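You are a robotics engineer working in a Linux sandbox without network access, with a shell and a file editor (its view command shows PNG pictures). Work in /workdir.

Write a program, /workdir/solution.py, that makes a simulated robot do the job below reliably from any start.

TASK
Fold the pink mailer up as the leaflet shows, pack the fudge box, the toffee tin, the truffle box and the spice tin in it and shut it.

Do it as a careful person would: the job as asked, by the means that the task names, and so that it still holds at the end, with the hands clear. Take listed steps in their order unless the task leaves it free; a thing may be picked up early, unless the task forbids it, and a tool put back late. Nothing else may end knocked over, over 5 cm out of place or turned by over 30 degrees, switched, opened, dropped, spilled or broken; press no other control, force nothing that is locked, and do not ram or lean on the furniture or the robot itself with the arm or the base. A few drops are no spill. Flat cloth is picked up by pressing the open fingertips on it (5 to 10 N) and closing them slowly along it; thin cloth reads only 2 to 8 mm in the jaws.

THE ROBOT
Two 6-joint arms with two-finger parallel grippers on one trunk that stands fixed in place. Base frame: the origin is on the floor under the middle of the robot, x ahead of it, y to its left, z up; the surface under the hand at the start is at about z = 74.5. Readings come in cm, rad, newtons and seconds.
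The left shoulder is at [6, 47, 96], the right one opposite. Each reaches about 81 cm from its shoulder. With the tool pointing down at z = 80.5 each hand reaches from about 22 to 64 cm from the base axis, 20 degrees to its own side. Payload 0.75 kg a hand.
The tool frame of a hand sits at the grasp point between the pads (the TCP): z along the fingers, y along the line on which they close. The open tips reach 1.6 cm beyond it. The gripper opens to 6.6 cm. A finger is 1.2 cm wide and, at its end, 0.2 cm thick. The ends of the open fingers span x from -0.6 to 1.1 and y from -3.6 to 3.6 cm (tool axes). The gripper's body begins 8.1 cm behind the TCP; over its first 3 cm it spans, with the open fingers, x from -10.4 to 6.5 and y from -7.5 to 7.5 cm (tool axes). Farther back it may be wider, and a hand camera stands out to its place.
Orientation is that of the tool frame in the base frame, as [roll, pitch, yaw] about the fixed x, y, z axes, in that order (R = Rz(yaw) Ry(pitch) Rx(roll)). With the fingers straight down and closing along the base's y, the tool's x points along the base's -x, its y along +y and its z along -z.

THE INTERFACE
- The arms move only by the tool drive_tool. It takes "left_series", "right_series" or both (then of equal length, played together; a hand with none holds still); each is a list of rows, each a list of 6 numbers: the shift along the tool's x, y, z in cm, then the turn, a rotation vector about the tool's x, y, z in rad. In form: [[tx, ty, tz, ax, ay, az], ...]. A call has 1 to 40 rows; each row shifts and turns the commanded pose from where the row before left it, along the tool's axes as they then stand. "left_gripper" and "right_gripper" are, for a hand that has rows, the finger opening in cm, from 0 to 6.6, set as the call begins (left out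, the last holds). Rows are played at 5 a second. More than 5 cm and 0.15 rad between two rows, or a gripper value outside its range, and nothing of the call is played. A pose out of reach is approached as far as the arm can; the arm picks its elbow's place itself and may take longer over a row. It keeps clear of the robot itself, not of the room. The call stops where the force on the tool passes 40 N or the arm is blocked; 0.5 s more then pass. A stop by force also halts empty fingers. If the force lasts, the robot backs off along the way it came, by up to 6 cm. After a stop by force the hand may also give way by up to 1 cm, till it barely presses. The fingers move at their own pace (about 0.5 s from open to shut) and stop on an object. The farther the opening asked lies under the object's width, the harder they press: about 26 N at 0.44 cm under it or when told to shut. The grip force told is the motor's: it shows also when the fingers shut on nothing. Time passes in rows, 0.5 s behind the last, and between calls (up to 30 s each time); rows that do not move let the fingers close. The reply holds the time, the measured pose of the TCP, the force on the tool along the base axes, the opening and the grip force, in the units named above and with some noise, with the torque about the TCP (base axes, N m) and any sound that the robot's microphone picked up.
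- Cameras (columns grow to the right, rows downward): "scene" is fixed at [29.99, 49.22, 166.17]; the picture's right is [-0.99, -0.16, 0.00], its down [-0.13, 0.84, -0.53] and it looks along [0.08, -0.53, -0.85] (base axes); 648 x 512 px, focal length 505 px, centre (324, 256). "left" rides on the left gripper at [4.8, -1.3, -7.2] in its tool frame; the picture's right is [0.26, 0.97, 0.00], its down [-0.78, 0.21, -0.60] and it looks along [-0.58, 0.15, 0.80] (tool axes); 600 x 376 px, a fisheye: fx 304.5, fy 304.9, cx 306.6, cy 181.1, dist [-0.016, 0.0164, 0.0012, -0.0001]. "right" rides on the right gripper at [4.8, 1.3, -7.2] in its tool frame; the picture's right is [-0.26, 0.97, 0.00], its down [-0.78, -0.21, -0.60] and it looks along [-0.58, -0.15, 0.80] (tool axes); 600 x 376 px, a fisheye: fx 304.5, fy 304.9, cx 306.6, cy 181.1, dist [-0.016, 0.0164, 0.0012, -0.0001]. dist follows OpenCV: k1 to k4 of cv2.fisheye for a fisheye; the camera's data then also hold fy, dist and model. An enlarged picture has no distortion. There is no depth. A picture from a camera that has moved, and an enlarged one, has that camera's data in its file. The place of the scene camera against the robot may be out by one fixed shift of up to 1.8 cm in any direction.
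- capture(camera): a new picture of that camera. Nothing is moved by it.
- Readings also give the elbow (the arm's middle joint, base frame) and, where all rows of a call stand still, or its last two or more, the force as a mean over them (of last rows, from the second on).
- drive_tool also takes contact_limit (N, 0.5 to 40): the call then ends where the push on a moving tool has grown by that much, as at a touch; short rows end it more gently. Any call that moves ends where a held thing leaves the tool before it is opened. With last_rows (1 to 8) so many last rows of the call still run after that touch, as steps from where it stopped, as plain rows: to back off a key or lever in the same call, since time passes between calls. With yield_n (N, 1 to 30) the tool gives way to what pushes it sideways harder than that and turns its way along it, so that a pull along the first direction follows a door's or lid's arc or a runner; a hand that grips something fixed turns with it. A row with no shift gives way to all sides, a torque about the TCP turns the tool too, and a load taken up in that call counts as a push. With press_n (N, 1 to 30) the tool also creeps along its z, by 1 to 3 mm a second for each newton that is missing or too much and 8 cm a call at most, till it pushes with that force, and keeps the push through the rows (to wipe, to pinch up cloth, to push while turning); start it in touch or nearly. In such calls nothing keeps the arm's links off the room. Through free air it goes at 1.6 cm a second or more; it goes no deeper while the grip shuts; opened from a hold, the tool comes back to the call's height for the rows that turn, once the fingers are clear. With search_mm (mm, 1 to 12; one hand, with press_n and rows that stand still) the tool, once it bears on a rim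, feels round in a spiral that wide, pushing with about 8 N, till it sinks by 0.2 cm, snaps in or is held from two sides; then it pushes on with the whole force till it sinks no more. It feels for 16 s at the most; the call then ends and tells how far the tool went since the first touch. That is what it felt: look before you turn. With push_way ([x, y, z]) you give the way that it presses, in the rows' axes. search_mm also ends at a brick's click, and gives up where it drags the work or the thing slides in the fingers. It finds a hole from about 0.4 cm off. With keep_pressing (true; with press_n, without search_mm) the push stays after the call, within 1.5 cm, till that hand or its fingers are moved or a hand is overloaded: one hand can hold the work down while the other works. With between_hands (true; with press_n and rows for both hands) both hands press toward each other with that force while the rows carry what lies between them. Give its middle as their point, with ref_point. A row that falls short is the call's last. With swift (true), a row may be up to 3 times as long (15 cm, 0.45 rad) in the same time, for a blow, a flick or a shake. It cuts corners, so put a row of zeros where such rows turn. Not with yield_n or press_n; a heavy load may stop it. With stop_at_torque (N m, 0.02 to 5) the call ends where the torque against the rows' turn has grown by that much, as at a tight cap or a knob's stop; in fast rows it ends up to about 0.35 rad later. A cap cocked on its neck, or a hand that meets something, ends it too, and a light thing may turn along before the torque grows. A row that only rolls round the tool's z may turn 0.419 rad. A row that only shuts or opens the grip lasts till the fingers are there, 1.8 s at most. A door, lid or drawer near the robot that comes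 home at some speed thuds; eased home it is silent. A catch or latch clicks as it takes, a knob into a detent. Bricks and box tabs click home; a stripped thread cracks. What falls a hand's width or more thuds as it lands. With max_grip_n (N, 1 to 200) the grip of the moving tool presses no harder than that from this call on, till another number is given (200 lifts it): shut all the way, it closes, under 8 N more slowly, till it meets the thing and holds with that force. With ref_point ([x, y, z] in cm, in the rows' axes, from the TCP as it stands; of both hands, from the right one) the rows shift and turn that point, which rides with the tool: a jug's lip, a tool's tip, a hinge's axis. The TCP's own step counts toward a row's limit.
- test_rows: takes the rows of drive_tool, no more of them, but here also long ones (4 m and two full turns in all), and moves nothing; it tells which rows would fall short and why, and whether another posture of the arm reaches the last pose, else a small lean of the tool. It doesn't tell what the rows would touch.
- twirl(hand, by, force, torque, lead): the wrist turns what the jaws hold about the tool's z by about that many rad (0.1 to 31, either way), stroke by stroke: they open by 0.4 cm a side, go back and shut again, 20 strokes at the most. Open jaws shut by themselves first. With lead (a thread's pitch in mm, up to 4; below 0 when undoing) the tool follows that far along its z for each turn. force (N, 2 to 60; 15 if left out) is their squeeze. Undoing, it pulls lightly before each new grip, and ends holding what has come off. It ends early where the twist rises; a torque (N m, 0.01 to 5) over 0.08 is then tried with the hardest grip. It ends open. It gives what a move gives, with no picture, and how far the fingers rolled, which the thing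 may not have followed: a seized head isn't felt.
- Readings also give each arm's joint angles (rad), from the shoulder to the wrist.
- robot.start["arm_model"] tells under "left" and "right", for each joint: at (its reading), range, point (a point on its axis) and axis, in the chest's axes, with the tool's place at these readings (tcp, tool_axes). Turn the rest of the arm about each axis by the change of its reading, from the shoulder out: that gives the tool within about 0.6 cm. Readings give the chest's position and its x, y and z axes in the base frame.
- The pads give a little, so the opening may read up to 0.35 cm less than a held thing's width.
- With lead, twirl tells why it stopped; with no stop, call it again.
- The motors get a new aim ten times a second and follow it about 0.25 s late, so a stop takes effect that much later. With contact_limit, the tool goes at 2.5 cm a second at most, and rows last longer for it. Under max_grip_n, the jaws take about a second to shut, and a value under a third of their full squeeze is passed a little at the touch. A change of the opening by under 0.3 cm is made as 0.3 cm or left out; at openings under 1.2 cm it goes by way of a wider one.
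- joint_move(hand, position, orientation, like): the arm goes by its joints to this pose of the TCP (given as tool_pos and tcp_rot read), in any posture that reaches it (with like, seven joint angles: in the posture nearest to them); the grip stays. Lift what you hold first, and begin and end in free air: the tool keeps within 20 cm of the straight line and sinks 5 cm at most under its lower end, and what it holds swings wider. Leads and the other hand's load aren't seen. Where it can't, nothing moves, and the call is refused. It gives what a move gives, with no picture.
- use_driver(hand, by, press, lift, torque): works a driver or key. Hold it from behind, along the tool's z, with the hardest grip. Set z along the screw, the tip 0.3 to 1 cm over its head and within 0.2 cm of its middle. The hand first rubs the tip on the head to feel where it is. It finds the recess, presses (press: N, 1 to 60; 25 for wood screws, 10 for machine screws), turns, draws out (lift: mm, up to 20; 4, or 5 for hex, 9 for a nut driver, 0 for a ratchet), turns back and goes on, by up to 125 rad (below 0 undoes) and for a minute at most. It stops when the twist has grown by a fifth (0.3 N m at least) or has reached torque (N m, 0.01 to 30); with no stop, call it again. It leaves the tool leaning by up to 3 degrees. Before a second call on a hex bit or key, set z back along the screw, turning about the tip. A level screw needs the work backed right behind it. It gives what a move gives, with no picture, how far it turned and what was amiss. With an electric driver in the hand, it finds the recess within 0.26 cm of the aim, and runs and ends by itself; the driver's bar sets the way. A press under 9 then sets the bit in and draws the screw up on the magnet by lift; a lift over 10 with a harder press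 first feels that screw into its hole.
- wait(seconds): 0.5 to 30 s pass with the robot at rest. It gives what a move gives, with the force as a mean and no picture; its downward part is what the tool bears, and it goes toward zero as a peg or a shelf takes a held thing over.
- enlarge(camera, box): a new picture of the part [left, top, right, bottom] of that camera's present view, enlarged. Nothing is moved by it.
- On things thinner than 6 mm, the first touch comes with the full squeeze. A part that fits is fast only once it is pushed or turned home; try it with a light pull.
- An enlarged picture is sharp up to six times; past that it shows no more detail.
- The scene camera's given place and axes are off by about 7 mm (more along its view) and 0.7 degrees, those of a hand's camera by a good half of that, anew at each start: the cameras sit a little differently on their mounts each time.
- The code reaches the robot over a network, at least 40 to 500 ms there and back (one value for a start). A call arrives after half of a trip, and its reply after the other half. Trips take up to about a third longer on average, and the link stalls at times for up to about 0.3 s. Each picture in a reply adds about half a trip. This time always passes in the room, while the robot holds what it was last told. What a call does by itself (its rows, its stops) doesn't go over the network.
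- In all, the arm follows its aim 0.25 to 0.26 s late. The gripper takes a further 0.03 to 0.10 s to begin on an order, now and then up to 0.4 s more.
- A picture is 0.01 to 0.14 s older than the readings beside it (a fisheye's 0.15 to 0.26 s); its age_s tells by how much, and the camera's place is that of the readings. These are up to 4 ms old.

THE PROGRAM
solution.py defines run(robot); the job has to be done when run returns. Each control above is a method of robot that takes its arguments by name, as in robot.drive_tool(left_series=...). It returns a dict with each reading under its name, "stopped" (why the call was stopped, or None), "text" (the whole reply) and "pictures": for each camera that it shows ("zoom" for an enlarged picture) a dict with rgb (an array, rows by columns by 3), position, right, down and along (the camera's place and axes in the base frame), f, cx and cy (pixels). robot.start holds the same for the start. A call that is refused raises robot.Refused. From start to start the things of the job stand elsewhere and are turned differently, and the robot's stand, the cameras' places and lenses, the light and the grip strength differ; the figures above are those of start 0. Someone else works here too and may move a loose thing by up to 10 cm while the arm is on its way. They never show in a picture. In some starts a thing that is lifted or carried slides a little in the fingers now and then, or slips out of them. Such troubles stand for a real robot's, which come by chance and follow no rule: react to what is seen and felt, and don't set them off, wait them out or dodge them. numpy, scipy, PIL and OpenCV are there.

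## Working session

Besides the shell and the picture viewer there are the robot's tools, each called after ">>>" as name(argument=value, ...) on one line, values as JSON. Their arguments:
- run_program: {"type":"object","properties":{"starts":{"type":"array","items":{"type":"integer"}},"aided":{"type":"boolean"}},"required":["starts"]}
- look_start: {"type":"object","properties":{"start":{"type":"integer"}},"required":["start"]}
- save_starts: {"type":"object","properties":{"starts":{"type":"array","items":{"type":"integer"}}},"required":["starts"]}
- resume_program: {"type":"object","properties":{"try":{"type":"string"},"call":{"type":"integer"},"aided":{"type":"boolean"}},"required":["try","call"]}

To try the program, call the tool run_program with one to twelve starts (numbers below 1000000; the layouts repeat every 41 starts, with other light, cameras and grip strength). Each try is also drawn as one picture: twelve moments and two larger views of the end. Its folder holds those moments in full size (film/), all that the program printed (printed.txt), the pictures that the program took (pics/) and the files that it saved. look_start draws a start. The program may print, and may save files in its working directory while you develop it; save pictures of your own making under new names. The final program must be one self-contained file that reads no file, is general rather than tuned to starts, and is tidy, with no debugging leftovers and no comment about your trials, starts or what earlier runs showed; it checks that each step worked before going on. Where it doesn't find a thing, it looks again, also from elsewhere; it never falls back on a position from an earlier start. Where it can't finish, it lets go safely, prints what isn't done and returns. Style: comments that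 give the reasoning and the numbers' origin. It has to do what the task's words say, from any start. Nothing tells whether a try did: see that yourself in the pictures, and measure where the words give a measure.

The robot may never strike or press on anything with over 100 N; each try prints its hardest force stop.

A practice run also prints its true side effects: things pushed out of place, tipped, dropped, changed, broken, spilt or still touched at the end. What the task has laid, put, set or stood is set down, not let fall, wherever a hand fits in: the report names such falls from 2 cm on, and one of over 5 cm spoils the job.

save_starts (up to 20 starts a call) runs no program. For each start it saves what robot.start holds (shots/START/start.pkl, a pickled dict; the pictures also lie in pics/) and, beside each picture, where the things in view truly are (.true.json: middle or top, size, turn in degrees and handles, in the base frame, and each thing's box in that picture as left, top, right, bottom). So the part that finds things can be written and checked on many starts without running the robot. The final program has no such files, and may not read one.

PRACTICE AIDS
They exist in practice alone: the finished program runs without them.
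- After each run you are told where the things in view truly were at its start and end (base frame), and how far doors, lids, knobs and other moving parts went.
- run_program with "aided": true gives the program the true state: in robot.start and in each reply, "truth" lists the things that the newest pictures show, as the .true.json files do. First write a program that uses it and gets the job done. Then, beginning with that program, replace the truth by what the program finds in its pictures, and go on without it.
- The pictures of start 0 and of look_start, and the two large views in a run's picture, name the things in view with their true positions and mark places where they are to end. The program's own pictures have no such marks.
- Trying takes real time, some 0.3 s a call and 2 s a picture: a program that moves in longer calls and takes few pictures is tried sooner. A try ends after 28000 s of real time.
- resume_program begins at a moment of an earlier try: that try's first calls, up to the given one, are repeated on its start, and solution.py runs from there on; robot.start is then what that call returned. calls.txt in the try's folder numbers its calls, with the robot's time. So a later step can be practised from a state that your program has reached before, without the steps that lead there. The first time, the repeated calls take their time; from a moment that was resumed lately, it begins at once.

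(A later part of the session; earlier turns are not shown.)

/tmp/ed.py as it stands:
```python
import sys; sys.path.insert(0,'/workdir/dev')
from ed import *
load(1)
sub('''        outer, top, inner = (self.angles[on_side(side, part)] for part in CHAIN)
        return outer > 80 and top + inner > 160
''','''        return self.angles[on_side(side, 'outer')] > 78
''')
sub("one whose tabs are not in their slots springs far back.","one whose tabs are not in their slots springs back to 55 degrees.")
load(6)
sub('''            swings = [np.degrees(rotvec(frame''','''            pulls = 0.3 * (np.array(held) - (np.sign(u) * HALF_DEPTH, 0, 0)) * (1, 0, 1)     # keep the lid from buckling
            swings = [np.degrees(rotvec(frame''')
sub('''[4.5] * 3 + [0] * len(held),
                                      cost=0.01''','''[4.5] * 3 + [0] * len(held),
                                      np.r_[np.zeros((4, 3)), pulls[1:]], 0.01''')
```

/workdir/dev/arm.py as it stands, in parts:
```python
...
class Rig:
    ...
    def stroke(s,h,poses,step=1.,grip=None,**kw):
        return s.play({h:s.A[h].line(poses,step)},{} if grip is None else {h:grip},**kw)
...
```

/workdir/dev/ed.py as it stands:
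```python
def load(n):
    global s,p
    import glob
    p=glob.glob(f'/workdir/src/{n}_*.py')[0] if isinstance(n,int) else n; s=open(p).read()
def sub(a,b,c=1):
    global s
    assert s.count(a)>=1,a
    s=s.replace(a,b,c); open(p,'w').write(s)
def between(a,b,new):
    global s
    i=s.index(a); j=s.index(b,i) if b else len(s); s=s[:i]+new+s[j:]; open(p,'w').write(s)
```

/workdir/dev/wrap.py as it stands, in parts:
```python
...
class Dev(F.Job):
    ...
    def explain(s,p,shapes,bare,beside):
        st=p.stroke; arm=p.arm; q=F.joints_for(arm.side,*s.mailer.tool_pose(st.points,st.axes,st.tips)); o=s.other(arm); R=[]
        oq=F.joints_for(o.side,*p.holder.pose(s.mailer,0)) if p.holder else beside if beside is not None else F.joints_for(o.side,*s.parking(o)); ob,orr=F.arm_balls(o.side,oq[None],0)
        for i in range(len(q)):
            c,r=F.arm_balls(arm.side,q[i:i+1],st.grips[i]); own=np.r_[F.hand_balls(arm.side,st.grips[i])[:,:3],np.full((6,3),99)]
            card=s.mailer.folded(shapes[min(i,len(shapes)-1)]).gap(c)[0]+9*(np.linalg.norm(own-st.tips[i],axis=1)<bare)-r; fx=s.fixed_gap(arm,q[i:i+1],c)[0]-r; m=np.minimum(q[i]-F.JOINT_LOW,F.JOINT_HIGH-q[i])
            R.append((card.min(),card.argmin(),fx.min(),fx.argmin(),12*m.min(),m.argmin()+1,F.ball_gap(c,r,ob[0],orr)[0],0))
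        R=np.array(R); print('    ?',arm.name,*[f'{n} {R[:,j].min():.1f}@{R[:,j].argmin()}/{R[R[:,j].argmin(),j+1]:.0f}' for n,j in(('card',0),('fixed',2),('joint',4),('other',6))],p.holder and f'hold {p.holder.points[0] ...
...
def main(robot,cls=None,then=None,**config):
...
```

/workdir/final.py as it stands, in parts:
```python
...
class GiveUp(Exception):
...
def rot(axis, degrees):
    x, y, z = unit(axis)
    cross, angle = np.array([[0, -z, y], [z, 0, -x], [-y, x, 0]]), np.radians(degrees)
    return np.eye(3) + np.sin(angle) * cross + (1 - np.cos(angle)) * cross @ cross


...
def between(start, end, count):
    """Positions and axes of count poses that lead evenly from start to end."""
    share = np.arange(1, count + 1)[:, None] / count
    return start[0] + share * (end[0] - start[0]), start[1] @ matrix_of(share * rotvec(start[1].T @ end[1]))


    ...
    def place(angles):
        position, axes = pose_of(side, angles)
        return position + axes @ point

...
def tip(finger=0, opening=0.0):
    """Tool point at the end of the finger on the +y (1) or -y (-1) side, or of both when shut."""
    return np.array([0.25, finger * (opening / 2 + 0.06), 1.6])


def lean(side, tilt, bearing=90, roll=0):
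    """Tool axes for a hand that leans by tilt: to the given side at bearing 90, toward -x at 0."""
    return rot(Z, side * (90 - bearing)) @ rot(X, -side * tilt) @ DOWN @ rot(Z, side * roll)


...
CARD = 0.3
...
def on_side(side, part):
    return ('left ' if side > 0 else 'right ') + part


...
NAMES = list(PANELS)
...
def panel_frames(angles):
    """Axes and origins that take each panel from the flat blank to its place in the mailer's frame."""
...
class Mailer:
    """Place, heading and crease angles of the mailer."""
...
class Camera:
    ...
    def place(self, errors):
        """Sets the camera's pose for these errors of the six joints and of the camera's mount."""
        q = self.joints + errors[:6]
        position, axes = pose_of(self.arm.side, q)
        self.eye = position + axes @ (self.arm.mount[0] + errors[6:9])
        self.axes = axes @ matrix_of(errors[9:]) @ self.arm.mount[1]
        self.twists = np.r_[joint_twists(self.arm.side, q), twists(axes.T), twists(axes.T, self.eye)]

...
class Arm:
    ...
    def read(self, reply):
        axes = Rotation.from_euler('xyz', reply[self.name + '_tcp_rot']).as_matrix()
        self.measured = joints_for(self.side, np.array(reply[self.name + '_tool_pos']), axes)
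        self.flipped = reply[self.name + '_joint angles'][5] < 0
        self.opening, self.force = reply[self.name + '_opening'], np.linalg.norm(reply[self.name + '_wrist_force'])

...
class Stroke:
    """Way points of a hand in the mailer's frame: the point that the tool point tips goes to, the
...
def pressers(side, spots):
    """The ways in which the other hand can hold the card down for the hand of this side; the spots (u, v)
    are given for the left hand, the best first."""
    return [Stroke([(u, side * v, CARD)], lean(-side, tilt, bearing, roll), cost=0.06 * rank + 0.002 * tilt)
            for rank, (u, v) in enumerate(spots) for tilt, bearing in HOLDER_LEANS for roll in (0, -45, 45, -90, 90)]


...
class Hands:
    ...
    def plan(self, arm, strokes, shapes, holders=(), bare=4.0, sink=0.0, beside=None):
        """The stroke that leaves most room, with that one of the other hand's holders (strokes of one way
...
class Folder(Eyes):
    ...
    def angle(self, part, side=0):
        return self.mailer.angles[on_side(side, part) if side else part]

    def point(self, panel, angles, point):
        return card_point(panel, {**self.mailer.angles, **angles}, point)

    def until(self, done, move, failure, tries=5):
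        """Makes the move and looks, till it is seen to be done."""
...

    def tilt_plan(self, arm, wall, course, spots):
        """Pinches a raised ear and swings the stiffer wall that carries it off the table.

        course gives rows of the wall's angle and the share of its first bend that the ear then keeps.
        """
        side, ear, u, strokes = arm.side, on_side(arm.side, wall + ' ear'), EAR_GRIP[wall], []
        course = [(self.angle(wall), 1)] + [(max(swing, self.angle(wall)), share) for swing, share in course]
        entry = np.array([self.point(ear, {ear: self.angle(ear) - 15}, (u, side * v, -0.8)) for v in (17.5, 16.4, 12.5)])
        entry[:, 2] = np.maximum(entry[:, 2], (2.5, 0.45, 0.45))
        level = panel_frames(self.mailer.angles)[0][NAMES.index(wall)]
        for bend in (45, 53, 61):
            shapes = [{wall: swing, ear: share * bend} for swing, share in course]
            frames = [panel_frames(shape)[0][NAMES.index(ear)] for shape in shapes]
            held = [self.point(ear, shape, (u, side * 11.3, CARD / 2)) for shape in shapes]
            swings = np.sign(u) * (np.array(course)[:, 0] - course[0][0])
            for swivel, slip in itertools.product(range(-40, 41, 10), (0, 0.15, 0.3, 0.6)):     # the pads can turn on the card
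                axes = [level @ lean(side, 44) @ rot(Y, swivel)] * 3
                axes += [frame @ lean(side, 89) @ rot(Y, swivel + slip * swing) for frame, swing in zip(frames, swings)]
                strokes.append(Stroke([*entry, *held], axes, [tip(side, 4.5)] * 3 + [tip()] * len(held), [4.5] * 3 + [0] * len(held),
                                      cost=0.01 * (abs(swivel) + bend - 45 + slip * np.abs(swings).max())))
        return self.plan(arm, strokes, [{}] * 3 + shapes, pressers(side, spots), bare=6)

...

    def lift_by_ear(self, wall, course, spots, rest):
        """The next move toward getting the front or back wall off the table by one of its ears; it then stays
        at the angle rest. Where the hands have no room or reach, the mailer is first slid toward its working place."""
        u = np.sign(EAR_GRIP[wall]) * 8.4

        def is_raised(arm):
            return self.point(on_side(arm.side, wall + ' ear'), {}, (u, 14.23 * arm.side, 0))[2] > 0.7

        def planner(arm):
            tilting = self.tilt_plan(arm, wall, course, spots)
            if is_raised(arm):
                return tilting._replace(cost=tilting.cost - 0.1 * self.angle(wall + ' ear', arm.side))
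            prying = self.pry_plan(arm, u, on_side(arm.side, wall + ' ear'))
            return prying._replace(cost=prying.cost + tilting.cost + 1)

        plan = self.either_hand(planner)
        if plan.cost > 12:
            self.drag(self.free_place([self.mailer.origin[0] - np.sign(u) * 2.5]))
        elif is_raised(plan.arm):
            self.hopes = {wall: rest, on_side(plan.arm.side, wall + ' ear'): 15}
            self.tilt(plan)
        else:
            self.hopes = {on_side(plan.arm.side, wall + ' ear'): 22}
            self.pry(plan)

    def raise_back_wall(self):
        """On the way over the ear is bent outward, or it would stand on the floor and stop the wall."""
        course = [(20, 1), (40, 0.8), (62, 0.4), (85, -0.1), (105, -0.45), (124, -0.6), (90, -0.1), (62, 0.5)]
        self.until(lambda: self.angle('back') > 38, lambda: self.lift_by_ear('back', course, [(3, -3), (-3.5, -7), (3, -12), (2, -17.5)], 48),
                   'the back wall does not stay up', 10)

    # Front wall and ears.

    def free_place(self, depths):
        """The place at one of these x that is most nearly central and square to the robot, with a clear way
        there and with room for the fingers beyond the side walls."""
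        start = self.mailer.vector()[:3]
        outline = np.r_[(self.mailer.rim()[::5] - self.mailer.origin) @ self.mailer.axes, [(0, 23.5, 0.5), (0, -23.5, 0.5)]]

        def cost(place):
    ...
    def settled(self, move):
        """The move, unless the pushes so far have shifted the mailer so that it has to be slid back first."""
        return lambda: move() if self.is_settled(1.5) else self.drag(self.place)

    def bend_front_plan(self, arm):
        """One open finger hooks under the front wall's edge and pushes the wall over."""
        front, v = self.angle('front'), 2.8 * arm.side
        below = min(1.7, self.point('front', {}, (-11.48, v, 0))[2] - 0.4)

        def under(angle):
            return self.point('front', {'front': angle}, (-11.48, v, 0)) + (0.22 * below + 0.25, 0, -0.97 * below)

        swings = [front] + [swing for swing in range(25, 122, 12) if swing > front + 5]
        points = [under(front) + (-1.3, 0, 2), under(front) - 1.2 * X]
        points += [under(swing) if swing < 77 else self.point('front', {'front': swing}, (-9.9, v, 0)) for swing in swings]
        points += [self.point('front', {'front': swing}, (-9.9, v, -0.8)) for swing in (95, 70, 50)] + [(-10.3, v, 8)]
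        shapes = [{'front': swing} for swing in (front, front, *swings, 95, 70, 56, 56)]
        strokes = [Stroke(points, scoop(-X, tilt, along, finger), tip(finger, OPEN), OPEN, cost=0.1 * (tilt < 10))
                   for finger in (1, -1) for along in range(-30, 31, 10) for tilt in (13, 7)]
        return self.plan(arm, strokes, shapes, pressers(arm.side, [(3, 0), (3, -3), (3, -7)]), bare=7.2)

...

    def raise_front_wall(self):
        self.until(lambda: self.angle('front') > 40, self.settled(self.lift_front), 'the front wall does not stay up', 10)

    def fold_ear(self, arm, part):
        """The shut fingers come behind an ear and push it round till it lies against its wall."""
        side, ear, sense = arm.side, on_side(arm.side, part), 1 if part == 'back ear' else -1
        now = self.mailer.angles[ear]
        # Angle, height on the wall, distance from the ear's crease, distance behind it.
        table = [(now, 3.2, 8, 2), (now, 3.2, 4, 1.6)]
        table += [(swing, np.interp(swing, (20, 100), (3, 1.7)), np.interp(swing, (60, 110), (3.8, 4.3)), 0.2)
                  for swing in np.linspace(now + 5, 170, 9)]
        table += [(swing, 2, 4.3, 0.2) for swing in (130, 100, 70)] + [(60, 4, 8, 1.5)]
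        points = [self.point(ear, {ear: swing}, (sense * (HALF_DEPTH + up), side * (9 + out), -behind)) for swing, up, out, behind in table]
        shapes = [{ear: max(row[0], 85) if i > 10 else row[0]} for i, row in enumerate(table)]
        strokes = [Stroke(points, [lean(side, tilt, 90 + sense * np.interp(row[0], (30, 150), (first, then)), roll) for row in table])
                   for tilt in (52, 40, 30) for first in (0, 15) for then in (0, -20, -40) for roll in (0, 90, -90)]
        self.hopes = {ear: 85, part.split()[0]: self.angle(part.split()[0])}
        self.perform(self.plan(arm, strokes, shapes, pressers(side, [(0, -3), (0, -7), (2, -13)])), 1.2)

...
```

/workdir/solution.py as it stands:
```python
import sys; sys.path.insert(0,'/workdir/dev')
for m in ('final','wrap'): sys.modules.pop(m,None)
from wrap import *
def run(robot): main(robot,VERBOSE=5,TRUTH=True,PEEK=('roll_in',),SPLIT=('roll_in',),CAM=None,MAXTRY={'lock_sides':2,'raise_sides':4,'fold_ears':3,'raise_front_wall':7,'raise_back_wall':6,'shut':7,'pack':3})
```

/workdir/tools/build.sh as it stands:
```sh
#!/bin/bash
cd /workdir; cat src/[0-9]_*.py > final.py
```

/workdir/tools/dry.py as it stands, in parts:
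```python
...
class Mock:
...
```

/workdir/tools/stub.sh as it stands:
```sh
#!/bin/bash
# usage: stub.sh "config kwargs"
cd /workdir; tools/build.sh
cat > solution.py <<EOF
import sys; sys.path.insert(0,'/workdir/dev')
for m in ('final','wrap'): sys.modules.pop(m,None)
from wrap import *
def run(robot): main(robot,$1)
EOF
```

```bash
cd /workdir; cat > /tmp/w/e.py <<'EOF'
from ed import *
load(6)
between("    def bend_front_plan(self","    def fold_ear(self",'''    def raise_front_wall(self):
        self.until(lambda: self.angle('front') > 38, self.settled(lambda: self.lift_by_ear('front')), 'the front wall does not stay up', 10)

''')
between("    def raise_back_wall(self","    # Front wall and ears.",'''    def raise_back_wall(self):
        self.until(lambda: self.angle('back') > 38, lambda: self.lift_by_ear('back'), 'the back wall does not stay up', 10)

''')
sub("def lift_by_ear(self, wall, course, spots, rest):","def lift_by_ear(self, wall):")
sub('''by one of its ears; it then stays
        at the angle rest. Where the hands have no room or reach, the mailer is first slid toward its working place."""''','''by one of its ears. Where the hands have
        no room or reach, the mailer is first slid so that the ears come nearer to the middle of their range."""''')
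sub("self.tilt_plan(arm, wall, course, spots)","self.tilt_plan(arm, wall)")
sub("{wall: rest, on_side","{wall: 48, on_side")
sub('''    def tilt_plan(self, arm, wall, course, spots):
        """Pinches a raised ear and swings the stiffer wall that carries it off the table.

        course gives rows of the wall's angle and the share of its first bend that the ear then keeps.
        """''','''    def tilt_plan(self, arm, wall):
        """Pinches a raised ear and swings the stiffer wall that carries it up and over. On the way the ear is bent
        outward, or it would come to stand on the floor and stop the wall."""''')
sub('''        course = [(self.angle(wall), 1)] + [(max(swing, self.angle(wall)), share) for swing, share in course]
''','''        # The wall's angle and the share of its first bend that the ear then keeps.
        course = [(max(swing, self.angle(wall)), share) for swing, share in
                  ((-9, 1), (20, 1), (40, 0.8), (62, 0.4), (85, -0.1), (105, -0.45), (124, -0.6), (90, -0.1), (62, 0.5))]
''')
sub("pressers(side, spots), bare=6)","pressers(side, [(3, -3), (0, -7), (-3.5, -7), (3, -12), (2, -17.5)]), bare=6)")
load('/workdir/dev/wrap.py')
sub(" bend_front_plan","")
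EOF
tools/py /tmp/w/e.py; tools/build.sh; cat > /tmp/w/t4.py <<'EOF'
import sys,os; sys.argv=sys.argv[:1]
exec(open('/workdir/tools/dry.py').read())
import io,contextlib
from final import *
with contextlib.redirect_stdout(io.StringIO()):
    job=main(Mock(0),D,DRY=True,VERBOSE=0,STOP='raise_back_wall')
job.attempt=0; job.room.gap=lambda c:np.full(c.shape[:-1],99.)
for pl in ((36.5,0,0),(38,0,0),(35,0,0),(36.5,-10,0),(36.5,-10,10),(36.5,-10,-10),(36.5,6,10),(39,0,-10)):
  for arm in job.arms:
    job.mailer=Mailer(*pl,{'back':48,on_side(arm.side,'front ear'):22})
    p=job.tilt_plan(arm,'front'); print(pl,arm.name,round(p.cost,2),round(p.stroke.cost,2),end=' '); job.explain(*job.whys[-1][1])
EOF
tools/py /tmp/w/t4.py
```

```text
(36.5, 0, 0) left 2.38 1.0     ? left card 2.0@11/8 fixed 2.2@2/42 joint 0.1@3/5 other 5.6@9/0 hold [ 3.  -3.   0.3] [0.2]
(36.5, 0, 0) right 2.38 1.0     ? right card 2.0@11/20 fixed 2.2@2/42 joint 0.1@3/5 other 5.6@9/0 hold [3.  3.  0.3] [0.2]
(38, 0, 0) left 1.17 0.74     ? left card 1.8@11/20 fixed 4.9@7/30 joint 3.5@7/5 other 6.7@9/0 hold [ 3.  -3.   0.3] [0.2]
(38, 0, 0) right 1.17 0.74     ? right card 1.8@11/8 fixed 4.9@7/24 joint 3.5@7/5 other 6.7@9/0 hold [3.  3.  0.3] [0.2]
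(35, 0, 0) left 7.69 0.37     ? left card 1.4@11/38 fixed 1.4@7/37 joint 5.2@3/5 other 11.1@5/0 hold [ 3.  -3.   0.3] [0.2]
(35, 0, 0) right 7.69 0.37     ? right card 1.4@11/39 fixed 1.4@7/31 joint 5.2@3/5 other 11.1@5/0 hold [3.  3.  0.3] [0.2]
(36.5, -10, 0) left 1.28 0.74     ? left card 1.8@11/20 fixed 3.6@7/30 joint 1.9@7/5 other 5.5@9/0 hold [ 3.  -3.   0.3] [0.1]
(36.5, -10, 0) right 1.57 0.84     ? right card 1.7@11/8 fixed 2.0@3/42 joint 2.8@7/5 other 10.9@9/0 hold [ 3.  12.   0.3] [0.4]
(36.5, -10, 10) left 7.83 0.37     ? left card 1.4@11/38 fixed -0.6@8/39 joint 2.0@3/5 other 11.1@5/0 hold [ 3.  -3.   0.3] [0.1]
(36.5, -10, 10) right 1.13 0.57     ? right card 1.7@8/20 fixed 3.0@3/42 joint 5.7@4/5 other 16.7@9/0 hold [ 3.  12.   0.3] [0.3]
(36.5, -10, -10) left 1.02 0.57     ? left card 1.7@8/8 fixed 3.0@3/42 joint 2.5@4/5 other 8.2@9/0 hold [ 3.  -3.   0.3] [0.1]
(36.5, -10, -10) right 1.96 0.47     ? right card 1.7@9/20 fixed -0.2@7/24 joint 3.8@0/3 other 17.8@2/0 hold [ 3.  12.   0.3] [0.4]
(36.5, 6, 10) left 7.81 0.37     ? left card 1.4@11/38 fixed -0.6@8/39 joint 5.6@2/5 other 9.4@4/0 hold [ 3.  -3.   0.3] [0.3]
(36.5, 6, 10) right 0.99 0.57     ? right card 1.7@8/20 fixed 3.0@3/42 joint 3.1@4/5 other 8.2@9/0 hold [3.  3.  0.3] [0.1]
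(39, 0, -10) left 1.0 0.57     ? left card 1.7@8/8 fixed 5.4@3/42 joint 4.2@4/5 other 6.4@9/0 hold [ 3.  -3.   0.3] [0.2]
(39, 0, -10) right 7.75 0.37     ? right card 1.4@11/39 fixed 1.9@8/38 joint 4.2@3/5 other 9.0@4/0 hold [3.  3.  0.3] [0.2]
```

```bash
cd /workdir; cat > /tmp/w/e.py <<'EOF'
from ed import *
load(6)
between("        # The wall's angle and the share of its first bend","        entry = np.array","""        swings = np.maximum((-9, 20, 40, 62, 85, 105, 122, 90, 62), self.angle(wall))
""")
between("        for bend in (45, 53, 61):","        return self.plan(arm, strokes, [{}] * 3 + shapes","""        turns = np.sign(u) * (swings - swings[0])
        for bend, outward in itertools.product((61, 53, 45), (17, 27)):
            bends = bend, bend, 0.8 * bend, 0.4 * bend, -4, -0.7 * outward, -outward, -4, 24
            shapes = [{wall: swing, ear: angle} for swing, angle in zip(swings, bends)]
            frames = [panel_frames(shape)[0][NAMES.index(ear)] for shape in shapes]
            held = [self.point(ear, shape, (u, side * 11.3, CARD / 2)) for shape in shapes]
            for swivel, slip in itertools.product(range(-40, 41, 10), (0, 0.15, 0.3, 0.45, 0.6)):   # the pads can turn on the card
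                axes = [level @ lean(side, 44) @ rot(Y, swivel)] * 3
                axes += [frame @ lean(side, 89) @ rot(Y, swivel + slip * turn) for frame, turn in zip(frames, turns)]
                strokes.append(Stroke([*entry, *held], axes, [tip(side, 4.5)] * 3 + [tip()] * len(held), [4.5] * 3 + [0] * len(held),
                                      cost=0.01 * (abs(swivel) + bend - 45 + 120 * slip)))
""")
EOF
tools/py /tmp/w/e.py; tools/build.sh; time tools/py /tmp/w/t4.py
```

```text
(36.5, 0, 0) left 1.11 0.64     ? left card 1.9@8/8 fixed 2.0@3/42 joint 4.0@4/5 other 7.3@9/0 hold [ 3.  -3.   0.3] [0.2]
(36.5, 0, 0) right 1.11 0.64     ? right card 1.9@8/20 fixed 2.0@3/42 joint 4.0@4/5 other 7.3@9/0 hold [3.  3.  0.3] [0.2]
(38, 0, 0) left 1.03 0.64     ? left card 2.0@7/8 fixed 3.3@3/42 joint 4.0@4/5 other 7.4@9/0 hold [ 3.  -3.   0.3] [0.2]
(38, 0, 0) right 1.03 0.64     ? right card 2.0@7/20 fixed 3.3@3/42 joint 4.0@4/5 other 7.4@9/0 hold [3.  3.  0.3] [0.2]
(35, 0, 0) left 1.17 0.72     ? left card 2.0@7/8 fixed 2.3@6/37 joint 3.4@7/5 other 5.4@9/0 hold [ 3.  -3.   0.3] [0.2]
(35, 0, 0) right 1.17 0.72     ? right card 2.0@7/20 fixed 2.3@6/31 joint 3.4@7/5 other 5.4@9/0 hold [3.  3.  0.3] [0.2]
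(36.5, -10, 0) left 1.16 0.64     ? left card 2.0@7/8 fixed 2.0@3/42 joint 2.3@3/5 other 6.9@9/0 hold [ 3.  -3.   0.3] [0.1]
(36.5, -10, 0) right 1.26 0.72     ? right card 2.0@7/20 fixed 3.7@7/24 joint 4.9@10/5 other 14.2@9/0 hold [ 3.  12.   0.3] [0.4]
(36.5, -10, 10) left 7.75 0.36     ? left card 1.3@11/38 fixed -0.3@7/30 joint 2.0@3/5 other 11.1@5/0 hold [ 3.  -3.   0.3] [0.1]
(36.5, -10, 10) right 1.1 0.56     ? right card 2.0@10/20 fixed 3.0@3/42 joint 5.7@4/5 other 16.9@9/0 hold [ 3.  12.   0.3] [0.3]
(36.5, -10, -10) left 0.98 0.64     ? left card 2.0@7/8 fixed 4.7@3/42 joint 3.6@3/5 other 6.9@9/0 hold [ 3.  -3.   0.3] [0.1]
(36.5, -10, -10) right 1.86 0.46     ? right card 2.0@9/20 fixed -0.2@7/24 joint 3.8@0/3 other 17.8@2/0 hold [ 3.  12.   0.3] [0.4]
(36.5, 6, 10) left 1.83 0.46     ? left card 2.0@9/8 fixed -0.2@7/30 joint 2.6@3/4 other 9.3@9/0 hold [ 3.  -3.   0.3] [0.3]
(36.5, 6, 10) right 0.95 0.56     ? right card 2.0@10/20 fixed 3.0@3/42 joint 3.1@4/5 other 8.1@9/0 hold [3.  3.  0.3] [0.1]
(39, 0, -10) left 0.96 0.56     ? left card 2.0@10/8 fixed 5.4@3/42 joint 4.2@4/5 other 6.5@9/0 hold [ 3.  -3.   0.3] [0.2]
(39, 0, -10) right 1.26 0.64     ? right card 1.9@8/20 fixed 1.6@1/42 joint 2.6@3/4 other 9.3@9/0 hold [3.  3.  0.3] [0.2]
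real	0m14.200s
user	0m13.406s
sys	0m0.992s
```

```bash
cd /workdir; tools/stub.sh "VERBOSE=5,TRUTH=True,PEEK=('roll_in','tilt','start_side'),SPLIT=('roll_in',),CAM=None,MAXTRY={'lock_sides':2,'raise_sides':4,'fold_ears':3,'raise_front_wall':5,'raise_back_wall':5,'shut':7,'pack':3}"; STOP=lock_sides tools/py tools/dry.py 3 | cut -c1-500
```

```text
== 3
pry 0 l1.3 l0.2 r2.1 r0.2: tilt 1 l1.3 r2.1 r0.2: drag 0: pry 0 l1.1 l0.2 r1.1 r0.2: tilt 1 l1.1 r1.1 r0.2: fold_ear 0 l0.5: fold_ear 0 l0.4: fold_ear 0 r0.6: fold_ear 0 r0.5: start_side 0 l0.9: swing_side 1 l1.3: start_side 0 r1.2: swing_side 1 r1.3: END 126 347.2
 cpu 22
```

>>> run_program(starts=[0,7,15], aided=true)

```text
start 0: the program ran to its end; ended at 718 s after 304 calls; force stops 0; side effects: none; picture: runs/134_start0/film.png
truly, at the start (base frame, cm): pink mailer middle [33.8, -8.0, 74.6], turned -91.0 degrees; fudge box middle [55.5, 30.8, 76.3], turned 78.0 degrees; pink mailer inside top [34.2, -8.0, 74.8], turned -91.0 degrees; toffee tin middle [46.9, 33.2, 76.3], turned 67.0 degrees; truffle box middle [57.4, -50.8, 76.3], turned 63.0 degrees; spice tin middle [49.7, -46.2, 76.3], turned 52.0 degrees; pink mailer right back ear middle [42.1, -19.6, 74.6], turned to 0.0 degrees (shut 90.0, open 0.0); pink mailer right inner wall middle [33.6, -26.7, 74.6], turned to 0.0 degrees (shut 90.0, open 0.0); pink mailer right wall top middle [33.7, -23.5, 74.6], turned to 0.0 degrees (shut 90.0, open 0.0); pink mailer right outer wall middle [33.7, -20.3, 74.6], turned to -0.0 degrees (shut 90.0, open 0.0); pink mailer right lid wing middle [50.8, -18.5, 74.6], turned to 0.0 degrees (shut 90.0, open 0.0); pink mailer left front ear middle [25.5, 3.6, 74.6], turned to -0.0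 degrees (shut 90.0, open 0.0); pink mailer left wall top middle [34.0, 7.5, 74.6], turned to 0.0 degrees (shut 90.0, open 0.0); pink mailer left outer wall middle [33.9, 4.2, 74.6], turned to -0.0 degrees (shut 90.0, open 0.0); pink mailer left inner wall middle [34.0, 10.7, 74.6], turned to 0.0 degrees (shut 90.0, open 0.0); pink mailer left back ear middle [42.4, 3.4, 74.6], turned to 0.0 degrees (shut 90.0, open 0.0)
truly, at the end (base frame, cm): pink mailer middle [32.7, -0.4, 74.6], turned 91.0 degrees; fudge box middle [55.5, 30.8, 76.3], turned 78.0 degrees; pink mailer inside top [32.3, -0.4, 74.8], turned 91.0 degrees; toffee tin middle [46.9, 33.2, 76.3], turned 67.0 degrees; truffle box middle [57.4, -50.8, 76.3], turned 63.0 degrees; spice tin middle [49.7, -46.2, 76.3], turned 52.0 degrees; pink mailer left wall top middle [32.8, -12.9, 79.9], turned to -22.2 degrees (shut 90.0, open 0.0); pink mailer left inner wall middle [32.8, -15.1, 78.1], turned to -84.3 degrees (shut 90.0, open 0.0); pink mailer right front ear middle [37.5, 8.8, 78.3], turned to 84.4 degrees (shut 90.0, open 0.0); pink mailer left front ear middle [37.7, -9.6, 78.3], turned to 85.6 degrees (shut 90.0, open 0.0); pink mailer left outer wall middle [32.8, -11.2, 77.2], turned to 60.9 degrees (shut 90.0, open 0.0); pink mailer right inner wall middle [32.5, 12.9, 82.9], turned to 4.6 degrees (shut 90.0, open 0.0); pink mailer front wall middle [39.8, -0.4, 77.1], turned to 58.6 degrees (shut 90.0, open 0.0); pink mailer right wall top middle [32.5, 12.2, 79.9], turned to 15.0 degrees (shut 90.0, open 0.0); pink mailer right outer wall middle [32.5, 10.5, 77.1], turned to 57.0 degrees (shut 90.0, open 0.0); pink mailer left back ear middle [27.3, -9.8, 78.4], turned to 83.4 degrees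 (shut 90.0, open 0.0)
truly, parts that move: pink mailer right back ear turns from 90 (shut) to 0 (open) degrees: 0 at the start, 0 to 87.5 on the way, 82.8 at the end; pink mailer right inner wall turns from 90 (shut) to 0 (open) degrees: 0 at the start, -0.6 to 5 on the way, 4.6 at the end; pink mailer right wall top turns from 90 (shut) to 0 (open) degrees: 0 at the start, -0.6 to 15.1 on the way, 15 at the end; pink mailer right outer wall turns from 90 (shut) to 0 (open) degrees: -0 at the start, -4.5 to 58.3 on the way, 57 at the end; pink mailer right lid wing turns from 90 (shut) to 0 (open) degrees: 0 at the start, 0 to 1.4 on the way, 1.4 at the end; pink mailer left front ear turns from 90 (shut) to 0 (open) degrees: -0 at the start, -0 to 93.1 on the way, 85.6 at the end; pink mailer left wall top turns from 90 (shut) to 0 (open) degrees: 0 at the start, -41.5 to 5.4 on the way, -22.2 at the end; pink mailer left outer wall turns from 90 (shut) to 0 (open) degrees: -0 at the start, -0 to 90.5 on the way, 60.9 at the end
0 LB=90
     249 follow r[1.7 8.1 0.6]g2.9 [23.2,0.9,-180] LO=90 LT=-37 LI=-140 LB=90 RB=87
     250 follow r[1.6 8.8 0.7]g1.0 [23.2,0.9,-180] LO=86 LT=-42 LI=-140 LB=89 RB=87
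     251 set_grip r[1.6 8.8 0.8]g0.8 [23.1,0.8,-180 TILT1] LO=90 LT=-42 LI=-140 LB=90 RB=87
     252 let_go r[1.4 9.1 0.6]g3.9 [23.1,0.8,-180 TILT1] LO=74 LT=-29 LI=-134 LB=88 RB=87
 255 t581 [23.1,0.8,-180] LO=78 LT=-21 LI=-85 | 0.62  VIS LB=81/89
turn 0 r0.6:  262 t600 [32.8,-0.1,-180] front=59 LO=60 LB=83 | 0.57  
 265 t610 [32.8,-0.1,-180] front=59 LO=60 LB=83 | 0.56  VIS LT=-8/-21 LI=-98/-84
 271 t637 [25.0,0.3,-180]  | 0.58  
     273 follow r[-0.6 13.8  4. ]g1.7 [24.8,0.3,-180] LO=65 LT=-25 LI=-106 LB=83 RF=87
     274 follow r[-0.5 12.   4.8]g1.7 [24.8,0.3,-180] LO=86 LT=-26 LI=-110 RF=87
     275 follow r[-0.4 11.   5.3]g1.6 [24.8,0.3,-180] LO=90 LI=-121 LB=90
     276 carry l[-4.3 -5.5  2.5]g0.2 [23.8,0.4,-178] LO=90 LI=-116 LB=90 RF=88
     277 push l[-5.8 -5.7  2.6]g0.2 [23.3,0.6,-179] LO=89 LT=-24 LI=-114 LB=89 RB=87 RF=88
     278 push l[-5.7 -5.8  2.6]g0.2 [23.3,0.8,-179] LO=88 LT=-24 LI=-113 LB=89 RB=87 RF=88
     279 follow r[-0.9  9.8  6.9]g1.7 [23.2,0.9,-180] LO=90 LI=-98 LB=90 RB=87 RF=88
     280 follow r[-0.6  9.   5.9]g1.7 [23.2,0.9,-180] LO=90 LT=-30 LI=-140 LB=90 RF=88
     281 follow r[-0.5  9.9  4.2]g1.4 [23.2,0.9,-180] LO=73 LT=-42 LI=-140 RO=56 RF=88
     282 follow r[0.4 8.3 5.7]g3.8 [23.2,1.0,-180] LO=90 LT=-33 LI=-140 LB=90 RO=57 RF=88
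     283 follow r[1.4 7.9 4.7]g3.8 [23.2,1.0,-180] LO=90 LT=-35 LI=-140 LB=90 RO=57 RF=88
     284 follow r[1.5 7.6 4. ]g3.8 [23.2,1.0,-180] LO=90 LT=-37 LI=-140 LB=90 RO=57 RF=88
     285 follow r[1.5 7.7 3.1]g3.8 [23.2,1.0,-180] LO=90 LT=-34 LI=-140 LB=90 RO=57 RF=88
     286 follow r[1.4 8.1 2.7]g3.0 [23.2,1.0,-180] LO=90 LT=-35 LI=-140 LB=90 RO=57 RF=88
     287 follow r[1.7 8.  0.6]g3.0 [23.2,1.0,-180] LO=90 LT=-38 LI=-140 LB=90 RO=57 RB=88 RF=88
   NOTE 288 stopped in row 3 (right hand): the held thing left the tool; the comma
     289 follow r[1.6 8.8 0.8]g1.0 [23.2,1.0,-180 TILT1] LO=84 LT=-42 LI=-140 RO=57 RB=87 RF=88
     290 set_grip r[1.6 8.9 1. ]g0.9 [23.2,0.8,-180 TILT1] LO=89 LT=-42 LI=-140 LB=89 RO=57 RB=87 RF=88
     291 let_go r[1.7 9.1 0.9]g4.0 [23.2,0.8,-180 TILT1] LO=73 LT=-30 LI=-134 RO=57 RB=87 RF=88
 294 t687 [23.3,0.9,-179 TILT1] RB=87 | 0.64  VIS LO=67/62
lock_at_slab 1 r0.6:  301 t706 [32.7,-0.4,-179] front=59 | 0.57  
 304 t717 [32.7,-0.4,-179] front=59 | 0.60  VIS LT=-7/-22 LI=-100/-84
ABORT

start 7: the program ran to its end; ended at 548 s after 260 calls; force stops 1, the hardest at 40 N; side effects: none; picture: runs/134_start7/film.png
truly, at the start (base frame, cm): pink mailer middle [27.9, -13.7, 74.6], turned -85.0 degrees; fudge box middle [49.9, 16.1, 76.3], turned -15.0 degrees; pink mailer inside top [28.3, -13.7, 74.8], turned -85.0 degrees; toffee tin middle [52.9, 24.6, 76.3], turned -26.0 degrees; truffle box middle [34.6, -45.2, 76.3], turned -108.0 degrees; spice tin middle [42.9, -48.5, 76.3], turned -119.0 degrees; pink mailer right inner wall middle [29.7, -32.3, 74.6], turned to 0.0 degrees (shut 90.0, open 0.0); pink mailer right wall top middle [29.4, -29.1, 74.6], turned to 0.0 degrees (shut 90.0, open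 0.0); pink mailer right outer wall middle [29.1, -25.9, 74.6], turned to -0.0 degrees (shut 90.0, open 0.0); pink mailer right back ear middle [37.4, -24.3, 74.6], turned to 0.0 degrees (shut 90.0, open 0.0); pink mailer left back ear middle [35.2, -1.5, 74.6], turned to 0.0 degrees (shut 90.0, open 0.0); pink mailer left wall top middle [26.4, 1.7, 74.6], turned to 0.0 degrees (shut 90.0, open 0.0); pink mailer left inner wall middle [26.1, 4.9, 74.6], turned to 0.0 degrees (shut 90.0, open 0.0); pink mailer left outer wall middle [26.8, -1.5, 74.6], turned to -0.0 degrees (shut 90.0, open 0.0); pink mailer left lid wing middle [43.9, -1.8, 74.6], turned to 0.0 degrees (shut 90.0, open 0.0); pink mailer right front ear middle [20.7, -25.9, 74.6], turned to -0.0 degrees (shut 90.0, open 0.0)
truly, at the end (base frame, cm): pink mailer middle [33.3, 0.2, 74.6], turned 91.0 degrees; fudge box middle [49.9, 16.1, 76.3], turned -15.0 degrees; pink mailer inside top [32.9, 0.2, 74.8], turned 91.0 degrees; toffee tin middle [52.9, 24.6, 76.3], turned -26.0 degrees; truffle box middle [34.6, -45.2, 76.3], turned -108.0 degrees; spice tin middle [42.9, -48.5, 76.3], turned -119.0 degrees; pink mailer right inner wall middle [33.1, 15.0, 82.1], turned to 5.6 degrees (shut 90.0, open 0.0); pink mailer left wall top middle [33.4, -12.9, 79.5], turned to -22.2 degrees (shut 90.0, open 0.0); pink mailer right wall top middle [33.1, 13.6, 79.2], turned to 13.3 degrees (shut 90.0, open 0.0); pink mailer left inner wall middle [33.4, -14.9, 77.4], turned to -84.2 degrees (shut 90.0, open 0.0); pink mailer right front ear middle [38.1, 9.6, 78.3], turned to 80.6 degrees (shut 90.0, open 0.0); pink mailer right outer wall middle [33.2, 11.5, 76.8], turned to 46.9 degrees (shut 90.0,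 open 0.0); pink mailer left outer wall middle [33.4, -10.9, 77.0], turned to 53.5 degrees (shut 90.0, open 0.0); pink mailer right back ear middle [27.7, 9.5, 78.4], turned to 82.3 degrees (shut 90.0, open 0.0); pink mailer left back ear middle [27.9, -9.5, 78.3], turned to 74.6 degrees (shut 90.0, open 0.0); pink mailer left front ear middle [38.3, -9.1, 78.3], turned to 82.4 degrees (shut 90.0, open 0.0)
truly, parts that move: pink mailer right inner wall turns from 90 (shut) to 0 (open) degrees: 0 at the start, 0 to 5.9 on the way, 5.6 at the end; pink mailer right wall top turns from 90 (shut) to 0 (open) degrees: 0 at the start, -0.3 to 13.4 on the way, 13.3 at the end; pink mailer right outer wall turns from 90 (shut) to 0 (open) degrees: -0 at the start, -2.3 to 53.9 on the way, 46.9 at the end; pink mailer right back ear turns from 90 (shut) to 0 (open) degrees: 0 at the start, 0 to 83.8 on the way, 82.3 at the end; pink mailer left back ear turns from 90 (shut) to 0 (open) degrees: 0 at the start, 0 to 100.3 on the way, 74.6 at the end; pink mailer left wall top turns from 90 (shut) to 0 (open) degrees: 0 at the start, -41.5 to 3.7 on the way, -22.2 at the end; pink mailer left inner wall turns from 90 (shut) to 0 (open) degrees: 0 at the start, -140 to 3.3 on the way, -84.2 at the end; pink mailer left outer wall turns from 90 (shut) to 0 (open) degrees: -0 at the start, -0 to 91.2 on the way, 53.5 at the end
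08 follow r[-0.5  9.   5.8]g1.6 [23.5,0.3,180 TILT24] front=92 LO=83 LT=-42 LI=-140 LB=88 LF=90
     209 follow r[-0.2  9.5  4.1]g1.7 [23.3,0.3,180 TILT23] front=92 LO=58 LT=-34 LI=-140 LB=85 LF=90
     210 follow r[0.  8.8 5.4]g3.5 [23.2,0.6,179 TILT27] front=92 LO=83 LT=-42 LI=-140 LB=88 LF=89
   NOTE 211
turn 0 r0.5: Trying again: stopped in row 4 (right hand): the force on the tool passed its limit at 40 N (the readings are from after the stop); the commanded pose is now the measured one
 222 t479 [32.5,0.8,184] front=62 back=52 LT=-19 LI=-82 RF=80 | 0.69 [-0.5 -0.3  0. ] VIS LI=-44/-82
 228 t493 [25.4,0.3,180] RF=86 | 0.65 [-0.5 -0.2 -0.2] 
     230 follow r[-0.4 13.5  4.2]g1.7 [25.4,0.4,180] LO=67 LT=-28 LI=-105 LB=82 RF=86
     231 follow r[-0.4 11.6  5. ]g1.7 [25.4,0.4,180] LO=87 LT=-26 LI=-111 LB=88 RF=86
     232 follow r[-0.4 10.6  5.7]g1.7 [25.4,0.5,180] LO=90 LT=-23 LI=-118 LB=90 LF=90 RF=86
     233 carry l[-4.7 -5.5  2.3]g0.2 [24.7,0.5,182] LO=90 LT=-23 LI=-117 LB=90 LF=90 RF=87
     234 push l[-6.3 -5.5  2.3]g0.2 [24.6,0.5,182] LO=90 LT=-23 LI=-117 LB=90 LF=90 RF=88
     235 push l[-6.3 -5.5  2.3]g0.2 [24.6,0.5,182] LO=90 LT=-24 LI=-117 LB=90 LF=90 RF=88
     236 follow r[-0.6  9.7  7.1]g1.7 [23.9,0.5,180] LO=90 LT=-23 LI=-102 LB=90 LF=90 RF=87
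     237 follow r[-0.6  9.1  6.2]g1.8 [23.9,0.6,180] LO=91 LT=-42 LI=-140 LB=100 LF=110 RF=87
     238 follow r[-0.3  9.3  4.7]g1.8 [23.8,0.6,180] LO=88 LT=-42 LI=-140 LB=89 RF=87
     239 follow r[0.5 8.4 5.6]g3.9 [23.8,0.6,180] LO=90 LT=-42 LI=-140 LB=90 LF=90 RF=87
     240 follow r[0.7 7.9 5.1]g3.9 [23.7,0.7,179] LO=90 LT=-42 LI=-140 LB=90 LF=90 RF=87
     241 follow r[0.9 7.6 4.4]g3.9 [23.6,0.7,179] LO=90 LT=-42 LI=-140 LB=90 LF=90 RF=87
     242 follow r[1.2 7.6 3.4]g3.8 [23.6,0.7,179] LO=90 LT=-42 LI=-140 LB=90 LF=90 RF=87
     243 follow r[1.3 7.9 2.9]g3.1 [23.6,0.7,179] LO=90 LT=-42 LI=-140 LB=90 LF=90 RF=87
     244 follow r[1.4 7.9 0.9]g3.1 [23.6,0.7,179] LO=90 LT=-42 LI=-140 LB=90 LF=90 RF=87
     245 follow r[1.3 9.2 0.7]g1.3 [23.5,0.6,180] LO=88 LT=-39 LI=-140 LB=89 RF=87
     246 set_grip r[1.3 9.2 0.7]g0.8 [23.5,0.6,180] LO=90 LT=-42 LI=-140 LB=90 LF=90 RF=87
     247 let_go r[1.1 9.2 0.6]g4.0 [23.5,0.6,180] LO=75 LT=-31 LI=-135 LB=88 RF=87
 250 t527 [23.5,0.5,180] LO=56 LB=85 | 0.64  VIS LO=61/56 LB=77/85
lock_at_slab 1 r0.5:  257 t543 [33.3,0.2,181] front=59 LB=75 LF=82 RF=81 | 0.74 [-0.5 -0.3 -0.6] 
 260 t547 [33.3,0.2,181] front=59 LB=75 LF=82 RF=81 | 0.73 [-0.5 -0.3 -0.6] 
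ABORT

start 15: the program ran to its end; ended at 608 s after 262 calls; force stops 2, the hardest at 68 N; side effects: none; picture: runs/134_start15/film.png
truly, at the start (base frame, cm): pink mailer middle [23.7, -2.7, 74.6], turned -87.0 degrees; fudge box middle [31.3, 34.2, 76.3], turned 156.0 degrees; pink mailer inside top [24.1, -2.7, 74.8], turned -87.0 degrees; toffee tin middle [27.1, 26.3, 76.3], turned 145.0 degrees; truffle box middle [42.2, -45.5, 76.3], turned 125.0 degrees; spice tin middle [34.5, -50.2, 76.3], turned 114.0 degrees; pink mailer left back ear middle [31.5, 9.2, 74.6], turned to 0.0 degrees (shut 90.0, open 0.0); pink mailer left outer wall middle [23.0, 9.5, 74.6], turned to -0.0 degrees (shut 90.0, open 0.0); pink mailer left wall top middle [22.9, 12.8, 74.6], turned to 0.0 degrees (shut 90.0, open 0.0); pink mailer left inner wall middle [22.7, 15.9, 74.6], turned to 0.0 degrees (shut 90.0, open 0.0); pink mailer back wall middle [32.2, -2.3, 74.6], turned to -0.0 degrees (shut 90.0, open 0.0); pink mailer left lid wing middle [40.2, 8.5, 74.6], turned to 0.0 degrees (shut 90.0, open 0.0); pink mailer left front ear middle [14.7, 8.3, 74.6], turned to -0.0 degrees (shut 90.0, open 0.0); pink mailer right inner wall middle [24.6, -21.3, 74.6], turned to 0.0 degrees (shut 90.0, open 0.0); pink mailer lid middle [40.6, -1.8, 74.6], turned to -0.0 degrees (shut 90.0, open 0.0); pink mailer right wall top middle [24.5, -18.2, 74.6], turned to 0.0 degrees (shut 90.0, open 0.0)
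truly, at the end (base frame, cm): pink mailer middle [33.1, -0.1, 74.6], turned 91.0 degrees; fudge box middle [31.3, 34.2, 76.3], turned 156.0 degrees; pink mailer inside top [32.7, -0.1, 74.8], turned 91.0 degrees; toffee tin middle [27.1, 26.3, 76.3], turned 145.0 degrees; truffle box middle [42.2, -45.5, 76.3], turned 125.0 degrees; spice tin middle [34.5, -50.2, 76.3], turned 114.0 degrees; pink mailer right inner wall middle [32.8, 13.8, 82.4], turned to 6.2 degrees (shut 90.0, open 0.0); pink mailer right wall top middle [32.8, 13.2, 79.3], turned to 23.3 degrees (shut 90.0, open 0.0); pink mailer right front ear middle [37.8, 9.4, 78.3], turned to 79.8 degrees (shut 90.0, open 0.0); pink mailer left wall top middle [33.4, -13.1, 79.6], turned to -22.2 degrees (shut 90.0, open 0.0); pink mailer right outer wall middle [32.8, 11.1, 76.8], turned to 48.7 degrees (shut 90.0, open 0.0); pink mailer left front ear middle [38.3, -9.4, 78.3], turned to 81.0 degrees (shut 90.0, open 0.0); pink mailer right back ear middle [26.9, 9.2, 78.3], turned to 79.8 degrees (shut 90.0, open 0.0); pink mailer left inner wall middle [33.5, -15.1, 77.5], turned to -84.2 degrees (shut 90.0, open 0.0); pink mailer left outer wall middle [33.4, -11.1, 77.0], turned to 54.9 degrees (shut 90.0, open 0.0); pink mailer right lid wing middle [19.1, 9.9, 82.6], turned to 1.4 degrees (shut 90.0, open 0.0)
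truly, parts that move: pink mailer left back ear turns from 90 (shut) to 0 (open) degrees: 0 at the start, -2.4 to 106.2 on the way, 82.9 at the end; pink mailer left outer wall turns from 90 (shut) to 0 (open) degrees: -0 at the start, -0 to 91.2 on the way, 54.9 at the end; pink mailer left wall top turns from 90 (shut) to 0 (open) degrees: 0 at the start, -41.5 to 6.3 on the way, -22.2 at the end; pink mailer left inner wall turns from 90 (shut) to 0 (open) degrees: 0 at the start, -140 to 6.1 on the way, -84.2 at the end; pink mailer back wall turns from 90 (shut) to 0 (open) degrees: -0 at the start, -0 to 90.1 on the way, 43.9 at the end; pink mailer left lid wing turns from 90 (shut) to 0 (open) degrees: 0 at the start, -21.2 to 0 on the way, -1.4 at the end; pink mailer left front ear turns from 90 (shut) to 0 (open) degrees: -0 at the start, -0 to 112.6 on the way, 81 at the end; pink mailer right inner wall turns from 90 (shut) to 0 (open) degrees: 0 at the start, 0 to 7.7 on the way, 6.2 at the end
0.0,179 TILT22] front=92 LO=60 LT=-36 LI=-140 LF=90
     210 follow r[-0.   9.   5.3]g3.5 [23.6,0.4,178 TILT26] front=92 LO=72 LT=-41 LI=-140 LB=85 LF=90
   NOTE 211
turn 0 r0.6: Trying again: stopped in row 4 (right hand): the force on the tool passed its limit at 40 N (the readings are from after the stop); the commanded pose is now the measured one
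 222 t525 [32.5,1.7,185] front=68 LT=-18 LI=-76 RF=80 | 0.64  VIS front=61/68 LT=75/-18 LI=108/-76
 228 t540 [25.2,-0.1,181] LO=59~ LF=87 RF=86 | 0.71  
     230 follow r[-0.7 13.7  4.1]g1.7 [25.2,-0.1,181] LO=62 LT=-25 LI=-103 LF=87
     231 follow r[-0.6 11.8  5. ]g1.7 [25.2,-0.1,181] LO=84 LT=-25 LI=-108 LB=88 LF=89
     232 follow r[-0.7 10.7  5.7]g1.7 [25.2,-0.1,181] LO=90 LT=-25 LI=-112 LB=90 LF=90
     233 carry l[-4.3 -5.4  2.5]g0.2 [24.1,-0.1,182] LO=88 LT=-25 LI=-113 LB=89 LF=89 RB=82 RF=87
     234 push l[-5.8 -5.4  2.4]g0.2 [23.9,-0.2,182] LO=89 LT=-26 LI=-113 LB=89 LF=89 RB=83 RF=87
     235 push l[-5.6 -5.4  2.5]g0.2 [23.8,-0.2,182] LO=89 LT=-26 LI=-113 LB=89 LF=90 RB=84 RF=87
     236 follow r[-1.   9.8  7.2]g1.7 [23.5,-0.2,181] LO=90 LT=-22 LI=-93 LB=90 LF=90 RB=84 RF=87
     237 follow r[-1.   9.3  6.2]g1.7 [23.4,-0.2,181] LO=91 LT=-42 LI=-140 LB=106 LF=106 RF=87
     238 follow r[-0.6  9.3  4.8]g1.8 [23.4,-0.2,181] LO=90 LT=-42 LI=-140 LB=90 LF=90 RF=87
     239 follow r[0.2 8.5 5.6]g3.8 [23.3,-0.1,181] LO=90 LT=-42 LI=-140 LB=90 LF=90 RF=87
     240 follow r[0.5 8.1 5.1]g3.8 [23.2,-0.1,180] LO=90 LT=-42 LI=-140 LB=90 LF=90 LW=-1 RF=87
     241 follow r[0.7 7.9 4.3]g3.8 [23.2,-0.1,180] LO=90 LT=-42 LI=-140 LB=90 LF=90 LW=-1 RF=87
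     242 follow r[0.9 7.8 3.3]g3.8 [23.2,0.0,180] LO=90 LT=-42 LI=-140 LB=90 LF=90 LW=-1 RF=87
     243 follow r[1.  8.2 2.8]g3.0 [23.2,0.0,180] LO=90 LT=-42 LI=-140 LB=90 LF=90 LW=-1 RB=87 RF=87
     244 follow r[1.2 8.1 0.8]g3.1 [23.2,0.0,180] LO=90 LT=-42 LI=-140 LB=90 LF=90 RB=87 RF=87
     245 follow r[1.2 9.1 0.6]g1.0 [23.2,0.2,180] LO=88 LT=-41 LI=-140 LB=89 LF=89 RB=86 RF=87
     246 set_grip r[1.2 9.1 0.6]g0.8 [23.2,0.1,180] LO=90 LT=-42 LI=-140 LB=90 LF=90 RB=86 RF=87
     247 let_go r[0.9 9.1 0.6]g4.0 [23.2,0.1,180] LO=75 LT=-31 LI=-136 LB=88 LF=89 RB=86 RF=87
 250 t578 [23.2,0.1,180] LI=-85 RB=86 | 0.76  
 252 t581 [23.2,0.1,180] LI=-85 RB=86 | 0.75  VIS LT=88/-22 LI=98/-85
lock_at_slab 1 r0.6:  259 t602 [33.1,-0.1,181] front=60 LF=81 RB=80 RF=80 | 0.62 [-0.4 -0.5  0.6] 
 262 t607 [33.1,-0.1,181] front=60 LF=81 RB=80 RF=80 | 0.63 [-0.4 -0.5  0.6] 
ABORT
```

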